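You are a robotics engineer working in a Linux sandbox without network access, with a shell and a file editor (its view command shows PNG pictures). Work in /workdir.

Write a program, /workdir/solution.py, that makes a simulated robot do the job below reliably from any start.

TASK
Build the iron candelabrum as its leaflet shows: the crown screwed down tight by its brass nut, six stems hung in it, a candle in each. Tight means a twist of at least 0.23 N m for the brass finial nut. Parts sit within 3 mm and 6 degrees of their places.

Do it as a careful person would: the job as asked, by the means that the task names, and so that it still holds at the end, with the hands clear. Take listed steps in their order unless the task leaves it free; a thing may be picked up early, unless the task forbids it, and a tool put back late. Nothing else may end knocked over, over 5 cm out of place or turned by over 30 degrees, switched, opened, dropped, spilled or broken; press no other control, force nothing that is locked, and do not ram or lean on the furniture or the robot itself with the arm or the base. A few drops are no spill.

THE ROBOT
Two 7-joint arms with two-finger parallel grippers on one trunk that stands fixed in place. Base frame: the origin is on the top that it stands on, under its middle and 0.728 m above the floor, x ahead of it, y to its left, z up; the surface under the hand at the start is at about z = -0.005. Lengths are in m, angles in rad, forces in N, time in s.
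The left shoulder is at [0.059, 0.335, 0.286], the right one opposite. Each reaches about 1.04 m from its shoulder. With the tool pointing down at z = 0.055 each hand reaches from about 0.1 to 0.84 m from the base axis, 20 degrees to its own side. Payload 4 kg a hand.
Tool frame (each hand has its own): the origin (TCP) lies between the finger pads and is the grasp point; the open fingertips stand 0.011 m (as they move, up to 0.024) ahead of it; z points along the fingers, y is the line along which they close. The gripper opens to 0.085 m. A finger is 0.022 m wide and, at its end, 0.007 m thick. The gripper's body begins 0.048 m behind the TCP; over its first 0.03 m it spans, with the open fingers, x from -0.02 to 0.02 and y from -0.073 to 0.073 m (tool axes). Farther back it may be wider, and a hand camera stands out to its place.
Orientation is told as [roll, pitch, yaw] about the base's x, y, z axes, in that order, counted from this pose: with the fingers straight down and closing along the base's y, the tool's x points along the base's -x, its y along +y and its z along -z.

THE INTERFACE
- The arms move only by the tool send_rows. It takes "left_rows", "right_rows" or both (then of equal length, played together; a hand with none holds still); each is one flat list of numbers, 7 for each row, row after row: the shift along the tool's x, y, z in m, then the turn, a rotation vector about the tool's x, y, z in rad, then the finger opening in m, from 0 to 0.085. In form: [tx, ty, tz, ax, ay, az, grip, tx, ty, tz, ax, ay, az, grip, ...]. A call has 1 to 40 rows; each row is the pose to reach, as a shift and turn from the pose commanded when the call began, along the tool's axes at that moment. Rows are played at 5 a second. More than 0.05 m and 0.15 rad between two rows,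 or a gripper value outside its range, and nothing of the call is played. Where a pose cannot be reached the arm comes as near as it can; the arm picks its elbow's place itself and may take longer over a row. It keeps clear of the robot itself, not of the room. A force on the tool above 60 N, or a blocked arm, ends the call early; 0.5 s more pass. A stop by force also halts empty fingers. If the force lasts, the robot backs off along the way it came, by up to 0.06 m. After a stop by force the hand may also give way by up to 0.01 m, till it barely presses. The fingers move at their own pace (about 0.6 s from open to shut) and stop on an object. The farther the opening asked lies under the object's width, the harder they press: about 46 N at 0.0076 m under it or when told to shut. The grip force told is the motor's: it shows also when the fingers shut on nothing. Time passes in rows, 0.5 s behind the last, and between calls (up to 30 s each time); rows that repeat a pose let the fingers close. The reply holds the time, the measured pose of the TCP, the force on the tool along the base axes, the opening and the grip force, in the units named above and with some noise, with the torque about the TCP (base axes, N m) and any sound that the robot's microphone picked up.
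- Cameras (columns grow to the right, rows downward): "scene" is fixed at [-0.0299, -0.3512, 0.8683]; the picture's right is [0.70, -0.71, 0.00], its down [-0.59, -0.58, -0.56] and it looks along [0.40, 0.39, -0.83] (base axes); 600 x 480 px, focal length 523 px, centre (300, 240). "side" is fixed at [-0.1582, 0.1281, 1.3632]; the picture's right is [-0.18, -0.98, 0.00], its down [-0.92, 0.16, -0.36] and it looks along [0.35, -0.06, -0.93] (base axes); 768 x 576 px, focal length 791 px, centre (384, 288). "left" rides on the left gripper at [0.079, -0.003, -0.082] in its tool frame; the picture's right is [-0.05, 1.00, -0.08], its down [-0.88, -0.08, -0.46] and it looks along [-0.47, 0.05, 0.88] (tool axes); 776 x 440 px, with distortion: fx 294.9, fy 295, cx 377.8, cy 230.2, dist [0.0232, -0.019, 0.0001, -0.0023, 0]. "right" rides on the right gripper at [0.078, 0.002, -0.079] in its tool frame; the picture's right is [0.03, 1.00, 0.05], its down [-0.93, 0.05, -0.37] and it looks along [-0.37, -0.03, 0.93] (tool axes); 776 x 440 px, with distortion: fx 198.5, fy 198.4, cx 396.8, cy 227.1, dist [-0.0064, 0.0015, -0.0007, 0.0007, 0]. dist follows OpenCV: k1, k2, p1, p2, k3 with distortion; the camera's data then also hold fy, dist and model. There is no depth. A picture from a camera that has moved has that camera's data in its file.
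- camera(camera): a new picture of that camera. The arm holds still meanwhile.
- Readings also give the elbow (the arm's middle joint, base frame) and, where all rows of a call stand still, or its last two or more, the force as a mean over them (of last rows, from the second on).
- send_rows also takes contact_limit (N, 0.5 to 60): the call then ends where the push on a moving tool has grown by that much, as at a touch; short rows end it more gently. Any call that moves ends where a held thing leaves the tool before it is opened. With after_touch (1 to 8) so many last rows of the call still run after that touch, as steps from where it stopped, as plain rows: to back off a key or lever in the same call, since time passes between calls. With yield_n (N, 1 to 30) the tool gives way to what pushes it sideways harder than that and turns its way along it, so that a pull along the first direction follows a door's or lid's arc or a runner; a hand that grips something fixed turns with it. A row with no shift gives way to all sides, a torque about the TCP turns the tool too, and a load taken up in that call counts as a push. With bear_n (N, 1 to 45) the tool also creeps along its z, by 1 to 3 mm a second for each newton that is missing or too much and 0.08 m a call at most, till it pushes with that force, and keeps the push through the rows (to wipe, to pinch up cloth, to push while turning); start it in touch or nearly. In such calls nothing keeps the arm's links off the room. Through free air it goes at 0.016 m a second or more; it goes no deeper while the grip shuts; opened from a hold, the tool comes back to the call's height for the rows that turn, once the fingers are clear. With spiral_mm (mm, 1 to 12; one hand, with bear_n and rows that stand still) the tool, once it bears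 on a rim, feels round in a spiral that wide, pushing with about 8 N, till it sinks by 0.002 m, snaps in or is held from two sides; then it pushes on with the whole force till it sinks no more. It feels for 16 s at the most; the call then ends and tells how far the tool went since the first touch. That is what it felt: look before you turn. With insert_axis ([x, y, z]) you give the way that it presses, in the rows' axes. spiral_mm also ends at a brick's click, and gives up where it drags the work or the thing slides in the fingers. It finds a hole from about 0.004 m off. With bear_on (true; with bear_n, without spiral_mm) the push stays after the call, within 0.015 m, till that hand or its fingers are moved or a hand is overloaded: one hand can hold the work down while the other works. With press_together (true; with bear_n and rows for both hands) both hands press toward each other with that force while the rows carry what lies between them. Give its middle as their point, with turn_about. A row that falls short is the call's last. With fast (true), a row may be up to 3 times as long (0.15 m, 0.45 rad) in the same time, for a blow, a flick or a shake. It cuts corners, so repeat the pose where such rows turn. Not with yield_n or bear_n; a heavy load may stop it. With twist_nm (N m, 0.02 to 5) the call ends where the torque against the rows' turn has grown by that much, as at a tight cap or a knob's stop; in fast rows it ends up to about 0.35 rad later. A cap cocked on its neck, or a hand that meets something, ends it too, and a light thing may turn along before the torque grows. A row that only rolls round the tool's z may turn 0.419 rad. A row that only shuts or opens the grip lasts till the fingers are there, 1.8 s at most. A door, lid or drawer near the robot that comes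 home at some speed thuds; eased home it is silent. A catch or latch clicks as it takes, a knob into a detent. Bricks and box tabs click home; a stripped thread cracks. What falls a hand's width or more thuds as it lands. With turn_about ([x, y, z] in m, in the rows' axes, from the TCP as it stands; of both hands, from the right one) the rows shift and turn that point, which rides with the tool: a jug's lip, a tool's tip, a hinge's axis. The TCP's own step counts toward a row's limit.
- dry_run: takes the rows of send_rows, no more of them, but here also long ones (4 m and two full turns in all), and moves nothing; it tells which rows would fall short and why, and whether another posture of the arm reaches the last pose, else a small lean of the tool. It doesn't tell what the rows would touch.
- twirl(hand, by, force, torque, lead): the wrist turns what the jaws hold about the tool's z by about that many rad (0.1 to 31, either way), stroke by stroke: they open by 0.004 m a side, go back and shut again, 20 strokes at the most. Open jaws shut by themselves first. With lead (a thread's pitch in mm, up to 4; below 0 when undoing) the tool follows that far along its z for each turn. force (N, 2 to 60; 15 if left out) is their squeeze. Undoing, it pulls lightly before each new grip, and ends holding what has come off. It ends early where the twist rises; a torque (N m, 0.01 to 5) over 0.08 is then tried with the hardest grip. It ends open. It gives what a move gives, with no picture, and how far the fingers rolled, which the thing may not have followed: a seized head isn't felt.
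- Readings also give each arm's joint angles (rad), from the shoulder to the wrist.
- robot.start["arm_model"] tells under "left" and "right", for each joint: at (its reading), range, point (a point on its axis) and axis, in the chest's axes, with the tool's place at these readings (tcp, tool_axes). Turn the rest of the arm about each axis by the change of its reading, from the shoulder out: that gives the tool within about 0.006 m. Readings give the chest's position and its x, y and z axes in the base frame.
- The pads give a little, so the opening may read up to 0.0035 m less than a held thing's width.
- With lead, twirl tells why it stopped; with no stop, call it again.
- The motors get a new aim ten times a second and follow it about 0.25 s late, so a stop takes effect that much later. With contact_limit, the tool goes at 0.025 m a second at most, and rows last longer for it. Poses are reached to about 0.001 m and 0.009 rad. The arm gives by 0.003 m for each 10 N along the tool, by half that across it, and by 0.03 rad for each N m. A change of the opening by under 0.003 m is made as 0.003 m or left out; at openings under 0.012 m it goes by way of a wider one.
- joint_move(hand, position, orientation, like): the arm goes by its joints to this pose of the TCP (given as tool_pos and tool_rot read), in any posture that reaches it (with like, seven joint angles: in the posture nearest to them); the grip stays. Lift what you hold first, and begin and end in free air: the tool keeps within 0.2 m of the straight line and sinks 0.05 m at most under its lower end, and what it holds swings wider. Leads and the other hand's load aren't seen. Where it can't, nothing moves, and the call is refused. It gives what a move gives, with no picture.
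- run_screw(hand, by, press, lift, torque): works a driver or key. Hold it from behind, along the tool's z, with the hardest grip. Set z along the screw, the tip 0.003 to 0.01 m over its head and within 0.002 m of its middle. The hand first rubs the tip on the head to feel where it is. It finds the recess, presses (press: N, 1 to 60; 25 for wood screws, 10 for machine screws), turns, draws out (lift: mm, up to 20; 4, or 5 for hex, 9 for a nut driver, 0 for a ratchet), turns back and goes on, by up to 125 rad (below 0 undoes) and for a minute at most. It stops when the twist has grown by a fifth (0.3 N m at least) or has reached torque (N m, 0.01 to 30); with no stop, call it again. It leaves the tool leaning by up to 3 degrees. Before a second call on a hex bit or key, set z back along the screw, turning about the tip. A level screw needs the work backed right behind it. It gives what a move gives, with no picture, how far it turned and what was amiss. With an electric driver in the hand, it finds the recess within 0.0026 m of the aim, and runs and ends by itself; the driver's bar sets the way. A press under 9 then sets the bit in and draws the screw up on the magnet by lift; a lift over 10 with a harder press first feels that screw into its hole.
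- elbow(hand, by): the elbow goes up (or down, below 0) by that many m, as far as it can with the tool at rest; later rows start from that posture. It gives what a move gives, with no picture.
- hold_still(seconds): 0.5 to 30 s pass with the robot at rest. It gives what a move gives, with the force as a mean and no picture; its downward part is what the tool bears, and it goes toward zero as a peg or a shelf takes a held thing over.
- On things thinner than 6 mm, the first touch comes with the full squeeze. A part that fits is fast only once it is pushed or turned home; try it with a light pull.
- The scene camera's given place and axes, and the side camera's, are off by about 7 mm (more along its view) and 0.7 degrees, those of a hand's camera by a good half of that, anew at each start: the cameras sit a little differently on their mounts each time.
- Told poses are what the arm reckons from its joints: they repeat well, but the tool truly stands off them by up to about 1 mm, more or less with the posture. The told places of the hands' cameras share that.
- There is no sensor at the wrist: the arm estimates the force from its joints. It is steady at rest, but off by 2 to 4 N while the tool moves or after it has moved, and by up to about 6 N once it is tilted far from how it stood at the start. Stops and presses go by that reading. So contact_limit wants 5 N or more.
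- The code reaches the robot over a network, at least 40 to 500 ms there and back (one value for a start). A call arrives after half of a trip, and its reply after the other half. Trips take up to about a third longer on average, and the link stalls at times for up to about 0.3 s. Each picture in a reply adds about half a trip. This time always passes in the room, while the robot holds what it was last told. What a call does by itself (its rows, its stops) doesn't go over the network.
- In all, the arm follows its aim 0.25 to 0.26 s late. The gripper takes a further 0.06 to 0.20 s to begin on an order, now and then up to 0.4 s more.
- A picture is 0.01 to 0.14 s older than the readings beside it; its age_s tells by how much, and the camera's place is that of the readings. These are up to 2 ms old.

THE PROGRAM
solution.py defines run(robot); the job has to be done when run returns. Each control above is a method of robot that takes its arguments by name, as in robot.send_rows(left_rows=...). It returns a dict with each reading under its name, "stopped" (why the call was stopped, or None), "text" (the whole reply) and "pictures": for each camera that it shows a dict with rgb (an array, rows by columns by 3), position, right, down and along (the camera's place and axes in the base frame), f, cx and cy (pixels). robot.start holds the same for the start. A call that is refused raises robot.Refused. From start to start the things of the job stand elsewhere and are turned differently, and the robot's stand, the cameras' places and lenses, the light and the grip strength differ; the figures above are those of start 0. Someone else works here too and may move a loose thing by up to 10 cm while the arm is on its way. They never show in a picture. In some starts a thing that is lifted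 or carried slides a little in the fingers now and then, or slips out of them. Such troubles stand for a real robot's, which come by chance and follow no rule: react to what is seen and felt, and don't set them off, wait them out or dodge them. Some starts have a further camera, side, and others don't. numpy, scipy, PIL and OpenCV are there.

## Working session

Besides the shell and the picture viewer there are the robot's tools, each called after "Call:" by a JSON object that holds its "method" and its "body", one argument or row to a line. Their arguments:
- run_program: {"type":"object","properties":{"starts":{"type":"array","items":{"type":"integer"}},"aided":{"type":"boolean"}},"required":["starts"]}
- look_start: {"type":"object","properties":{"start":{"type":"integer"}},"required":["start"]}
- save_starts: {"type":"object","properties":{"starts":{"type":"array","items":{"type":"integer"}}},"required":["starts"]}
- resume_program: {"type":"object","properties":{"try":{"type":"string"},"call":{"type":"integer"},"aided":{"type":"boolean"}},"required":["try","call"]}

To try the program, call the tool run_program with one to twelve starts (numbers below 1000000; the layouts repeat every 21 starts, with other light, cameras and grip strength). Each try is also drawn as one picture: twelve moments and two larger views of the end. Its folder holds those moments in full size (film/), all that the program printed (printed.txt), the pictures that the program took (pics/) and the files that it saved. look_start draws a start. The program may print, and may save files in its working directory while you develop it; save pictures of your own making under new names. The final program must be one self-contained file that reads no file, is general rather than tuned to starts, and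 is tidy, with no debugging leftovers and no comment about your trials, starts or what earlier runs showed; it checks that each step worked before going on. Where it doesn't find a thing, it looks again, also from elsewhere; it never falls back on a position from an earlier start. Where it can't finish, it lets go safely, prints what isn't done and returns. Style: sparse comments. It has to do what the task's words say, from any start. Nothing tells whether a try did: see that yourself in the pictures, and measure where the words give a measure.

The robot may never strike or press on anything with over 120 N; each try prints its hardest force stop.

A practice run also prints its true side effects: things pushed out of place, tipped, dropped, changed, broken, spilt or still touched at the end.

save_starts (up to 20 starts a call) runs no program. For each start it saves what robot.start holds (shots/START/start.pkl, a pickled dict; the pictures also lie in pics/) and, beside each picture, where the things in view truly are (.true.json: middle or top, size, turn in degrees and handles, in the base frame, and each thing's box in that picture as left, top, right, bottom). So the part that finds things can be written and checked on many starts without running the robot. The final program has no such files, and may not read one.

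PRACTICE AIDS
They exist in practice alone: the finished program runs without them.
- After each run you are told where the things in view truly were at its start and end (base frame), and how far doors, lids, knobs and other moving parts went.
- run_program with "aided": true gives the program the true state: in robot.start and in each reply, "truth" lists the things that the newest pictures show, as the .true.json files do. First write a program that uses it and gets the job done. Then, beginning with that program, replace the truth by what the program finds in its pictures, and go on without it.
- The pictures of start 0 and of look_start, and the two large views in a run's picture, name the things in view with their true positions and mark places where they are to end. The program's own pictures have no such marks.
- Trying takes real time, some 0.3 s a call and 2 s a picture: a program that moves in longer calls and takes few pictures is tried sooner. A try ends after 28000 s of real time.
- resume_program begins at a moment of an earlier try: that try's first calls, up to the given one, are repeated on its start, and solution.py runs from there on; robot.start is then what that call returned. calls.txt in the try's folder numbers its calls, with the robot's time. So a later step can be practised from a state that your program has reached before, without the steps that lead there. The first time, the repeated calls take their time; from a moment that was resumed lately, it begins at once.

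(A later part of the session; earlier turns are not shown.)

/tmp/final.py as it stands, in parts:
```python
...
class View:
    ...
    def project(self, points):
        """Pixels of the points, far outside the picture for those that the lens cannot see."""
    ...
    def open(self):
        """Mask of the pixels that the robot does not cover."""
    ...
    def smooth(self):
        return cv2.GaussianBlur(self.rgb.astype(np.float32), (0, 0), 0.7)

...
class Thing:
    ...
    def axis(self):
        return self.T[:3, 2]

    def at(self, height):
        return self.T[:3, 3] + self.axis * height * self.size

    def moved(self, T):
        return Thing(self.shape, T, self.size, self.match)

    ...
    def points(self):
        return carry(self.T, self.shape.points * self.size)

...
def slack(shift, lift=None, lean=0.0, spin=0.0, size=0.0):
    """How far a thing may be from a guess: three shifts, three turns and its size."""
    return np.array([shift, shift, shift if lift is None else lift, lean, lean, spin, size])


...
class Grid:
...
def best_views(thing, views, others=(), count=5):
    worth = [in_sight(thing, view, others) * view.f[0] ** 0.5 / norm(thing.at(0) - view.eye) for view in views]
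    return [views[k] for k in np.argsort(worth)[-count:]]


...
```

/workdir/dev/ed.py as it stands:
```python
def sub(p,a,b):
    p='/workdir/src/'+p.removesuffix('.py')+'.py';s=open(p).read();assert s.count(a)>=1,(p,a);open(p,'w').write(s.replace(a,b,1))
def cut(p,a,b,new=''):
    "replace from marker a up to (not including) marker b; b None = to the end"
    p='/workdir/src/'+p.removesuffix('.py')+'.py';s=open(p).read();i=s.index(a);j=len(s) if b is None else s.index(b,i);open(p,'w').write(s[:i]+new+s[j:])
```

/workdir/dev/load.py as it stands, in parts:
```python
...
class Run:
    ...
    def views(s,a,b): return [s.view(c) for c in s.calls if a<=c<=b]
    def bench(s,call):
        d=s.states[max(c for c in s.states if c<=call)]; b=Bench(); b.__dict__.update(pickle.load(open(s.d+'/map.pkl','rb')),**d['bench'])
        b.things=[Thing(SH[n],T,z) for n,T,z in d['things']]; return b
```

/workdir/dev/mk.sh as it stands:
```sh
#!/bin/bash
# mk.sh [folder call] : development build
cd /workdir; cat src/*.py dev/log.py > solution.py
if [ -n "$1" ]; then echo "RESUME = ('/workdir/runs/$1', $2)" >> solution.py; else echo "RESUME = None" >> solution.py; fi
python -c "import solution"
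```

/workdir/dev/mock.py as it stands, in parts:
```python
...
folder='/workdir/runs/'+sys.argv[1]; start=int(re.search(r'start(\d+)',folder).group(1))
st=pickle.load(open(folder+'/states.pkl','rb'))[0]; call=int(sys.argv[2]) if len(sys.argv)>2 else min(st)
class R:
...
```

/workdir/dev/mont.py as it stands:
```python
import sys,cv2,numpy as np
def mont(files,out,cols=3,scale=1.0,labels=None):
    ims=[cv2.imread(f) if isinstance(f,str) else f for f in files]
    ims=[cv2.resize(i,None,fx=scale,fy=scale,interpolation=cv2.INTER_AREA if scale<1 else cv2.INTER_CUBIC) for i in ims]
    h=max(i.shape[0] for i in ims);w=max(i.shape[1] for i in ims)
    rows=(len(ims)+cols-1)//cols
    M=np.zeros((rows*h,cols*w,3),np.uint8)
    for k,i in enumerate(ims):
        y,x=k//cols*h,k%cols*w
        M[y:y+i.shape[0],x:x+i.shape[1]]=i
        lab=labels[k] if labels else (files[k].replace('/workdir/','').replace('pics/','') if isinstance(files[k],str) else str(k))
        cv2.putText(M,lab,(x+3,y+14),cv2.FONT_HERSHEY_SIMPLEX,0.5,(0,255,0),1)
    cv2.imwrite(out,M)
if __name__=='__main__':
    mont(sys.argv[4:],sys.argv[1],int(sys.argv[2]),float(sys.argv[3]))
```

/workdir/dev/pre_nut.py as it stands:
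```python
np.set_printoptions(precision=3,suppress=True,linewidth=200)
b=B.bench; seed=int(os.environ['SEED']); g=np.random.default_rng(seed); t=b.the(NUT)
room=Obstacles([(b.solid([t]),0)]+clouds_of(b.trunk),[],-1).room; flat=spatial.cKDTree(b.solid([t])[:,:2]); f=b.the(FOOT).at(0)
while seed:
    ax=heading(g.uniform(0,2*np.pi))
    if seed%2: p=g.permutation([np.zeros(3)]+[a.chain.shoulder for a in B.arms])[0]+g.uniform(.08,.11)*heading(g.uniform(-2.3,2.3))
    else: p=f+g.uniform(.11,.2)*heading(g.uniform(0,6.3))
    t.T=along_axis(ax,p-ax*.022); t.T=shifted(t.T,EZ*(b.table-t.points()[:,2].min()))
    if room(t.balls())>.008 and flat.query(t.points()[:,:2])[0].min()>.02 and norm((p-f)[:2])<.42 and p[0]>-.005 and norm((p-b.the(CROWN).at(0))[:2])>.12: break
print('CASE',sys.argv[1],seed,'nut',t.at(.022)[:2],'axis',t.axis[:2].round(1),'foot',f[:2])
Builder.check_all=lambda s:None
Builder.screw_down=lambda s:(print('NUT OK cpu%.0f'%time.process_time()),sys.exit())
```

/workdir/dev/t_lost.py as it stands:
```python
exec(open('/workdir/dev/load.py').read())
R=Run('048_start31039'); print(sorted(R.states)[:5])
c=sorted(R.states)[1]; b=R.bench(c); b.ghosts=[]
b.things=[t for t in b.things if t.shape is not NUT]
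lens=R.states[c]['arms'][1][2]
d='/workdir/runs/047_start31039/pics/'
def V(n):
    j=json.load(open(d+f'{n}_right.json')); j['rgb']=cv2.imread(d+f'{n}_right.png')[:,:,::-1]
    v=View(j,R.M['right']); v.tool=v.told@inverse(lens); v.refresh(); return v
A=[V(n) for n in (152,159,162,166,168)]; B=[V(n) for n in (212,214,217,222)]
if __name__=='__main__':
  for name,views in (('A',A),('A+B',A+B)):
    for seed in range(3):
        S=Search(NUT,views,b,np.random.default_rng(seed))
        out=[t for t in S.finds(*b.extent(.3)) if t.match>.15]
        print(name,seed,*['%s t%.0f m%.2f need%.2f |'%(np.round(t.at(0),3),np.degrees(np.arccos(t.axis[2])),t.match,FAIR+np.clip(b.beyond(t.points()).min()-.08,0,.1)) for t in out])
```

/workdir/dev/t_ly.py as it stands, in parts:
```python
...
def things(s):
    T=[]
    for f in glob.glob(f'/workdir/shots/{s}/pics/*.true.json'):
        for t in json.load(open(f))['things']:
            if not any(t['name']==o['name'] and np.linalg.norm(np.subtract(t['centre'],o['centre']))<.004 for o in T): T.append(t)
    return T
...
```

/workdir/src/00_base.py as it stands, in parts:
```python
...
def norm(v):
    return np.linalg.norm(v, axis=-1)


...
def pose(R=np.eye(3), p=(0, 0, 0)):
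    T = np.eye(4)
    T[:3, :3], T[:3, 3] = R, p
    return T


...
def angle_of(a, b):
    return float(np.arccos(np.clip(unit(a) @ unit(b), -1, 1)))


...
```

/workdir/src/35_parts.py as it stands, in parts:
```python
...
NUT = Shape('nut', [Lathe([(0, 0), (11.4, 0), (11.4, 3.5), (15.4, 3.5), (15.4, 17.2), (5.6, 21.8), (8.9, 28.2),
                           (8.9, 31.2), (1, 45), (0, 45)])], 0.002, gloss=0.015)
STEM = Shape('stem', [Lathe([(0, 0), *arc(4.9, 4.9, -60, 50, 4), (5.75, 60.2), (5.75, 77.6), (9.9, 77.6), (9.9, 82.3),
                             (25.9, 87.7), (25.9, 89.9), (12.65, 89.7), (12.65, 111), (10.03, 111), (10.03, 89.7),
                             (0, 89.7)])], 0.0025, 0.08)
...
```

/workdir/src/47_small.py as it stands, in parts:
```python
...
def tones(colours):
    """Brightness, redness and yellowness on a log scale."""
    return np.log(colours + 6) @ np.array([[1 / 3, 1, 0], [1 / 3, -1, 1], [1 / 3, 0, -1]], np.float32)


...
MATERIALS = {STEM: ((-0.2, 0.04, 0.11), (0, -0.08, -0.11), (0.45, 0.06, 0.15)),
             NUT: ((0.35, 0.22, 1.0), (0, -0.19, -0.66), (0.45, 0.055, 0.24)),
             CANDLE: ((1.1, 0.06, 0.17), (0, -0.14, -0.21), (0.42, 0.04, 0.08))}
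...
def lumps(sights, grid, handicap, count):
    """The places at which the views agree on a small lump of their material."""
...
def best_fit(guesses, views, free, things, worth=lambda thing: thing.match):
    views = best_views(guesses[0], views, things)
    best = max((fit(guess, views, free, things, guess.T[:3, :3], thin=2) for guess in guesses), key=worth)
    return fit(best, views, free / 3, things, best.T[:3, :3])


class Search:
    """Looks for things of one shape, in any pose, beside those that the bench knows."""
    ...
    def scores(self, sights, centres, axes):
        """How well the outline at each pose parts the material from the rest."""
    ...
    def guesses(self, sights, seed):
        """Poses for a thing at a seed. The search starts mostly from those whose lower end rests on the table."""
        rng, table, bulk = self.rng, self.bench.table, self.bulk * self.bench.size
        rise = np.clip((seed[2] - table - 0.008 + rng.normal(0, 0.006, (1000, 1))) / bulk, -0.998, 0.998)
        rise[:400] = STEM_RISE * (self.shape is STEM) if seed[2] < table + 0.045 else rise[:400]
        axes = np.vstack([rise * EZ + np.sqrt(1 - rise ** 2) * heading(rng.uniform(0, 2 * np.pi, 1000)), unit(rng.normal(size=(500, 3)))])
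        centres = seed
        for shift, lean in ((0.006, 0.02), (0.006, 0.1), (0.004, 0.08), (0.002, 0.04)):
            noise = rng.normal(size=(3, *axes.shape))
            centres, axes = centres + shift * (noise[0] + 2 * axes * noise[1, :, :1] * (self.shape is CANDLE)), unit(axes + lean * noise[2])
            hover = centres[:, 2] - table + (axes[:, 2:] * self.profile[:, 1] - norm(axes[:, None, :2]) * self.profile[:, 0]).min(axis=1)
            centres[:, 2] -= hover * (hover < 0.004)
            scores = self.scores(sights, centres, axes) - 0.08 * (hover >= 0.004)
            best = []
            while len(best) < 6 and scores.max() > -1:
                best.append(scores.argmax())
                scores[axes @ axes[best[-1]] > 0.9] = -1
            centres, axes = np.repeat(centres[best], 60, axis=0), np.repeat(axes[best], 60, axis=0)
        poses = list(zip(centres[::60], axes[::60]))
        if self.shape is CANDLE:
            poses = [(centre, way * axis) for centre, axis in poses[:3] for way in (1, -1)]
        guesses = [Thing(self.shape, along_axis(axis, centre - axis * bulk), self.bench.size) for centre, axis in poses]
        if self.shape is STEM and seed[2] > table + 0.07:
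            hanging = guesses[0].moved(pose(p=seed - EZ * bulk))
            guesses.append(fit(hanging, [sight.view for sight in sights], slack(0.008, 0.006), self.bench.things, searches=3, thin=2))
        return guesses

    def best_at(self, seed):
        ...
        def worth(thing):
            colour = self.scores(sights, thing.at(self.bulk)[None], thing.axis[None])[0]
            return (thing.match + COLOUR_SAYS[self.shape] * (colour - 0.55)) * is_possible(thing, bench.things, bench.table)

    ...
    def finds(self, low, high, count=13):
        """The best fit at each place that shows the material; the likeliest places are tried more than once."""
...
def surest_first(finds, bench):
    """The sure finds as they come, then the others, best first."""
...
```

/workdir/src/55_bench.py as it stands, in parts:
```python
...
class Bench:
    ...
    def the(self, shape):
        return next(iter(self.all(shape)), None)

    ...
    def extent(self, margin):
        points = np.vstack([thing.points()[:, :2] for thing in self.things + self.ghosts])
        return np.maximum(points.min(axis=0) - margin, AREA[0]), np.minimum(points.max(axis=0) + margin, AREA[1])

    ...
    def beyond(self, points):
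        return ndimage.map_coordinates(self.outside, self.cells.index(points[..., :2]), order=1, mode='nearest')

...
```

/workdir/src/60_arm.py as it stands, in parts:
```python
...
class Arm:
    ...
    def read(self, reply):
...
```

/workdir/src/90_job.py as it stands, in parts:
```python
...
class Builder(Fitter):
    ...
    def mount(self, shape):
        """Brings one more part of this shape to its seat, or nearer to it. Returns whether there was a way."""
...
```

View /workdir/v/n31039b.png

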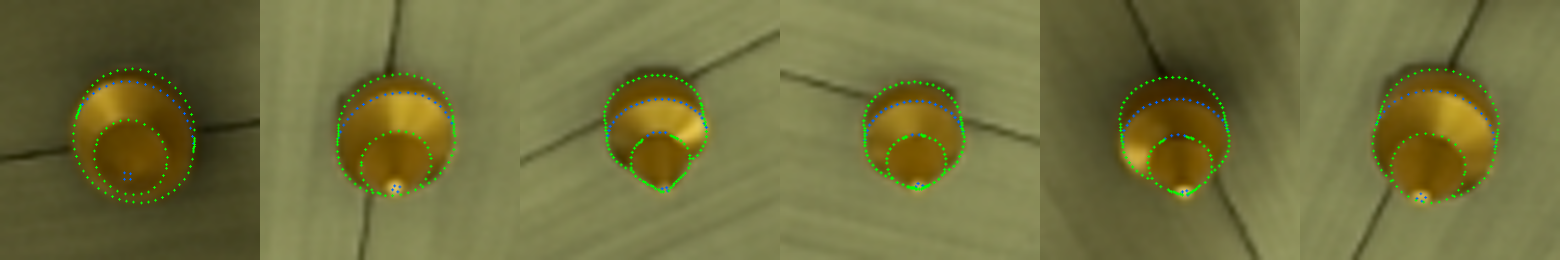

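```bash
cd /workdir && cat > /tmp/t3.py <<'E'
__name__='x'
exec(open('/workdir/dev/t_lost.py').read())
t=Thing(NUT,pose(p=(0.2459,0.0587,-0.0028)),b.size)
off,sl,sp=np.array(MATERIALS[NUT]); print(R.M['right'].iron)
def stats(t,views):
    Z=[]
    for v in views:
        P=v.project(t.points()); m=np.zeros(v.size[::-1],np.uint8); cv2.fillConvexPoly(m,cv2.convexHull(P.astype(np.int32)),1); m=cv2.erode(m,np.ones((5,5)))*v.open
        T=tones(v.smooth())[m>0]-v.mount.iron-off; Z.append((T-T[:,:1]*sl)/sp)
    Z=np.vstack(Z); return Z
for v in A+B:
    Z=stats(t,[v]); print(len(Z),np.round(np.percentile(Z,[10,50,90],axis=0).T.ravel(),1))
print('other runs')
for dd in sorted(glob.glob('/workdir/runs/0[34]*'))[::-1]:
    if not os.path.exists(dd+'/states.pkl'): continue
    try:
        r=Run(dd.split('/')[-1]); c=min(r.states); bb=r.bench(c); n=bb.the(NUT)
        vs=best_views(n,r.views(0,c),bb.things)
        Z=stats(n,vs); print(dd.split('/')[-1],'t%.0f'%np.degrees(np.arccos(n.axis[2])),len(Z),np.round(np.percentile(Z,[10,50,90],axis=0).T.ravel(),1),np.round(vs[0].mount.iron,2))
    except Exception as e: print(dd,'err',repr(e)[:50])
E
timeout 500 python /tmp/t3.py 2>&1 | head -64; cat dev/t_nut.sh; cat dev/t_nut.py 2>/dev/null
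```

```text
[58, 80, 96, 119, 181]
[4.0441 0.0496 0.2624]
396 [-2.1 -1.7 -0.1 -1.5 -1.1 -0.4 -0.2  0.8  1.9]
302 [-1.6 -0.8  0.5 -1.2 -0.7 -0.3  0.1  1.1  2.5]
190 [-1.5 -0.7  0.5 -1.4 -0.9 -0.4 -0.1  0.7  2. ]
161 [-1.4 -0.7 -0.  -1.3 -0.9 -0.6 -0.1  0.6  2.8]
221 [-2.4 -1.8 -0.9 -1.2 -0.9 -0.5 -0.6  1.   2.3]
426 [-1.7 -1.   0.4 -1.3 -0.8 -0.4  0.1  1.1  2.4]
427 [-1.7 -0.7 -0.2 -1.3 -0.8 -0.4 -0.2  0.7  2.9]
419 [-2.1 -1.7 -0.6 -1.5 -1.1 -0.5 -0.2  1.1  2. ]
425 [-2.1 -1.5  0.1 -1.3 -0.9 -0.2  0.2  1.   2.5]
other runs
048_start31039 t89 1503 [-1.8 -0.6  1.1 -1.6 -0.9 -0.2 -0.9  0.7  1.8] [4.04 0.05 0.26]
045_start2146 t90 1833 [-1.5 -0.7  1.  -1.1 -0.4 -0.1 -1.   0.6  1.9] [3.91 0.21 0.26]
045_start2138 t90 1178 [-0.8  0.1  1.6 -1.2 -0.1  0.6 -1.7 -0.5  0.1] [3.72 0.22 0.25]
045_start2137 t91 578 [-1.2 -0.1  1.6 -1.8 -1.1 -0.6 -0.4  0.6  1.7] [3.79 0.14 0.34]
045_start2117 t87 933 [-0.7  0.1  1.9 -0.8  0.2  0.7 -1.8 -0.6  0.2] [3.6  0.18 0.18]
045_start2116 t91 1699 [-1.  -0.   1.6 -1.4 -0.8 -0.4 -1.7  0.1  0.8] [3.59 0.26 0.3 ]
045_start2112 t91 1028 [-1.1 -0.3  1.2 -1.3 -0.6  0.3 -0.8  0.4  1.2] [3.9  0.19 0.21]
041_start1015 t92 1735 [-1.8 -0.7  0.7 -1.8 -1.1 -0.4 -1.5 -0.   1. ] [3.9  0.19 0.22]
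041_start1014 t90 861 [-1.3 -0.6  1.  -0.8  0.1  0.7 -2.3 -1.1 -0.3] [4.09 0.17 0.17]
039_start1020 t91 1190 [-0.9  0.1  1.5 -1.5 -0.5  0.2 -1.3 -0.3  0.5] [4.01 0.16 0.3 ]
039_start1015 t91 1736 [-1.8 -0.7  0.6 -1.9 -1.1 -0.5 -1.6 -0.1  0.8] [3.89 0.19 0.22]
039_start1014 t90 871 [-1.3 -0.5  1.  -0.8  0.1  0.8 -2.3 -1.1 -0.2] [4.08 0.17 0.18]
/workdir/runs/037_start206 err ValueError('need at least one array to concatenate
/workdir/runs/035_start101 err ValueError('need at least one array to concatenate
034_start206 t91 4407 [-1.1 -0.2  1.1 -2.  -0.1  0.3 -2.2 -0.8 -0.2] [3.95 0.25 0.2 ]
034_start143 t88 775 [-0.7  0.1  1.8 -0.8  0.5  0.9 -2.2 -0.5  0.1] [3.71 0.18 0.22]
034_start125 t92 1627 [-1.4 -0.4  0.7 -1.8 -0.9 -0.4 -2.  -0.3  0.4] [3.77 0.22 0.37]
034_start101 t90 1718 [-1.1 -0.2  1.6 -1.5 -0.7 -0.2 -1.4 -0.3  1.6] [3.76 0.13 0.27]
/workdir/runs/033_start1004 err ValueError('need at least one array to concatenate
031_start1007 t89 921 [-1.   0.1  1.3 -1.2 -0.3  0.3 -1.6 -0.4  0.5] [3.74 0.18 0.28]
031_start1004 t92 4489 [-0.8 -0.2  1.3 -0.9  0.4  0.8 -1.2 -0.5  0.2] [3.77 0.22 0.3 ]
#!/bin/bash
cd /workdir
one(){ o=/tmp/nut_$1_$2.txt; SEED=$2 PRE="exec(open('/workdir/dev/pre_nut.py').read())" OMP_NUM_THREADS=1 timeout 500 python dev/mock.py $1 > $o 2>&1; echo "$(grep CASE $o) grasps $(grep -c 'GRASP nut' $o) noway $(grep -c 'no free' $o) $(tail -1 $o | cut -c1-30)"; }
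export -f one
for x in "$@"; do echo ${x/:/ }; done | xargs -P2 -L1 bash -c 'one $0 $1'
```

```bash
cd /workdir && cat > /tmp/t4.py <<'E'
exec(open('/workdir/dev/load.py').read())
k=int(sys.argv[1])
for dd in sorted(glob.glob('/workdir/runs/0[234]*'))[::-1][k::2]:
    if not os.path.exists(dd+'/states.pkl'): continue
    try:
        r=Run(dd.split('/')[-1]); c=min(r.states); b=r.bench(c); n=b.the(NUT); b.things.remove(n); b.ghosts=[]
        V=r.views(0,c); assert len(V)>10
        out=[]
        for views in (V,best_views(n,V,b.things)):
            S=Search(NUT,views,b,np.random.default_rng(0)); lo,hi=b.extent(.3)
            grid = Grid((*lo[:2], b.table + 0.006), (*hi[:2], b.table + 0.19), 0.006)
            sunk = grid.points[..., 2] < b.table + S.profile.max(axis=0).min() - 0.005
            seeds=lumps(S.sights,grid,sunk+np.maximum(b.beyond(grid.points[:,:,:1])-.12,0),13)
            on,offs=[0],[0]
            for s in seeds:
                if s[2]>b.table+.04: continue
                t=best_fit([Thing(NUT,pose(p=(*s[:2],b.table)),b.size)],views,slack(.004,.001),b.things)
                (on if norm(s-n.at(.015))<.03 else offs).append(t.match)
            out.append('on %.2f off %.2f'%(max(on),max(offs)))
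        print(dd.split('/')[-1],*out,flush=True)
    except Exception as e: pass
E
(OMP_NUM_THREADS=1 timeout 420 python /tmp/t4.py 0 > /tmp/a0.txt 2>&1 &  OMP_NUM_THREADS=1 timeout 420 python /tmp/t4.py 1 > /tmp/a1.txt 2>&1; wait); cat /tmp/a0.txt /tmp/a1.txt | wc -l; for c in 3 5 7 9; do cat /tmp/a0.txt /tmp/a1.txt | sort -k$c,$c -r | head -3; echo; done
```

```text
51
034_start143 on 0.43 off 0.16 on 0.42 off 0.21
031_start1007 on 0.43 off 0.00 on 0.40 off 0.00
028_start31 on 0.41 off 0.00 on 0.41 off 0.00

028_start27 on 0.27 off 0.34 on 0.30 off 0.31
022_start21 on 0.40 off 0.32 on 0.40 off 0.29
029_start23 on 0.36 off 0.30 on 0.37 off 0.22

034_start143 on 0.43 off 0.16 on 0.42 off 0.21
028_start31 on 0.41 off 0.00 on 0.41 off 0.00
045_start2117 on 0.40 off 0.24 on 0.40 off 0.00

029_start35 on 0.32 off 0.27 on 0.32 off 0.37
045_start2137 on 0.37 off 0.21 on 0.37 off 0.31
028_start27 on 0.27 off 0.34 on 0.30 off 0.31
```

```bash
cd /workdir && python - <<'E'
exec(open('dev/ed.py').read())
sub('47_small',"""        if self.shape is STEM and seed[2] > table + 0.07:
""","""        if self.shape is NUT and seed[2] < table + 0.04:
            guesses.append(guesses[0].moved(pose(p=(*seed[:2], table))))
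        if self.shape is STEM and seed[2] > table + 0.07:
""")
sub('47_small',"""            colour = self.scores(sights, thing.at(self.bulk)[None], thing.axis[None])[0]
""","""            # From above, an upright nut is its own background, so its colour tells nothing.
            blind = self.shape is NUT and thing.axis[2] > 0.99 and thing.at(0)[2] < bench.table + 0.003
            colour = 0.45 if blind else self.scores(sights, thing.at(self.bulk)[None], thing.axis[None])[0]
""")
E
python dev/t_lost.py | cut -c1-200
cat > /tmp/t5.py <<'E'
exec(open('/workdir/dev/load.py').read())
k=int(sys.argv[1])
for dd in sorted(glob.glob('/workdir/runs/0[234]*'))[::-1][k::2]:
    if not os.path.exists(dd+'/states.pkl'): continue
    try:
        r=Run(dd.split('/')[-1]); c=min(r.states); b=r.bench(c); n=b.the(NUT); b.things.remove(n); b.ghosts=[]
        V=r.views(0,c); assert len(V)>10; b.beyond(n.points())
    except Exception as e: continue
    out=[]
    for views in (V,best_views(n,V,b.things)):
        t=next(surest_first(Search(NUT,views,b,np.random.default_rng(0)).finds(*b.extent(.3)),b))
        d,a=1e3*norm(t.at(.015)-n.at(.015)),np.degrees(angle_of(t.axis,n.axis))
        out.append('m %.2f d %.1f a %.0f up %.2f %s'%(t.match,d,a,t.axis[2],'BAD' if d>4 or a>15 or t.match<.4 else 'ok'))
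    print(dd.split('/')[-1],*out,flush=True)
E
(OMP_NUM_THREADS=1 timeout 480 python /tmp/t5.py 0 > /tmp/a0.txt 2>&1 &  OMP_NUM_THREADS=1 timeout 480 python /tmp/t5.py 1 > /tmp/a1.txt 2>&1; wait); cat /tmp/a0.txt /tmp/a1.txt | wc -l; grep -h "BAD\|Error" /tmp/a?.txt; cat /tmp/a?.txt | sort -k3,3 | head -4
```

```text
[58, 80, 96, 119, 181]
A 0 [ 0.246  0.059 -0.003] t0 m0.47 need0.40 | [ 0.246  0.059 -0.003] t0 m0.47 need0.40 | [ 0.246  0.059 -0.003] t0 m0.47 need0.40 | [ 0.212 -0.161  0.11 ] t64 m0.28 need0.40 |
A 1 [ 0.246  0.059 -0.003] t0 m0.47 need0.40 | [ 0.246  0.059 -0.003] t0 m0.47 need0.40 | [ 0.246  0.059 -0.003] t0 m0.47 need0.40 | [ 0.206 -0.157  0.111] t67 m0.23 need0.40 |
A 2 [ 0.246  0.059 -0.003] t0 m0.47 need0.40 | [ 0.217 -0.168  0.11 ] t59 m0.23 need0.40 | [ 0.246  0.059 -0.003] t0 m0.47 need0.40 | [ 0.246  0.059 -0.003] t0 m0.47 need0.40 | [ 0.216 -0.174  0.109] 
A+B 0 [ 0.246  0.059 -0.002] t0 m0.53 need0.40 | [ 0.246  0.059 -0.002] t0 m0.53 need0.40 | [ 0.246  0.059 -0.002] t0 m0.53 need0.40 |
A+B 1 [ 0.246  0.059 -0.002] t0 m0.53 need0.40 | [ 0.246  0.059 -0.002] t0 m0.53 need0.40 | [ 0.246  0.059 -0.002] t0 m0.53 need0.40 | [ 0.2   -0.155  0.118] t78 m0.15 need0.40 |
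A+B 2 [ 0.246  0.059 -0.002] t0 m0.53 need0.40 | [ 0.214 -0.17   0.112] t68 m0.18 need0.40 | [ 0.246  0.059 -0.002] t0 m0.53 need0.40 | [ 0.217 -0.168  0.114] t68 m0.21 need0.40 | [ 0.246  0.059 -0.00
51
027_start21 m 0.33 d 433.8 a 45 up 0.71 BAD m 0.29 d 3.2 a 67 up 0.39 BAD
029_start26 m 0.54 d 1.7 a 18 up 0.28 BAD m 0.54 d 1.7 a 18 up 0.28 BAD
    t=next(surest_first(Search(NUT,views,b,np.random.default_rng(0)).finds(*b.extent(.3)),b))
    t=next(surest_first(Search(NUT,views,b,np.random.default_rng(0)).finds(*b.extent(.3)),b))
StopIteration
StopIteration
```

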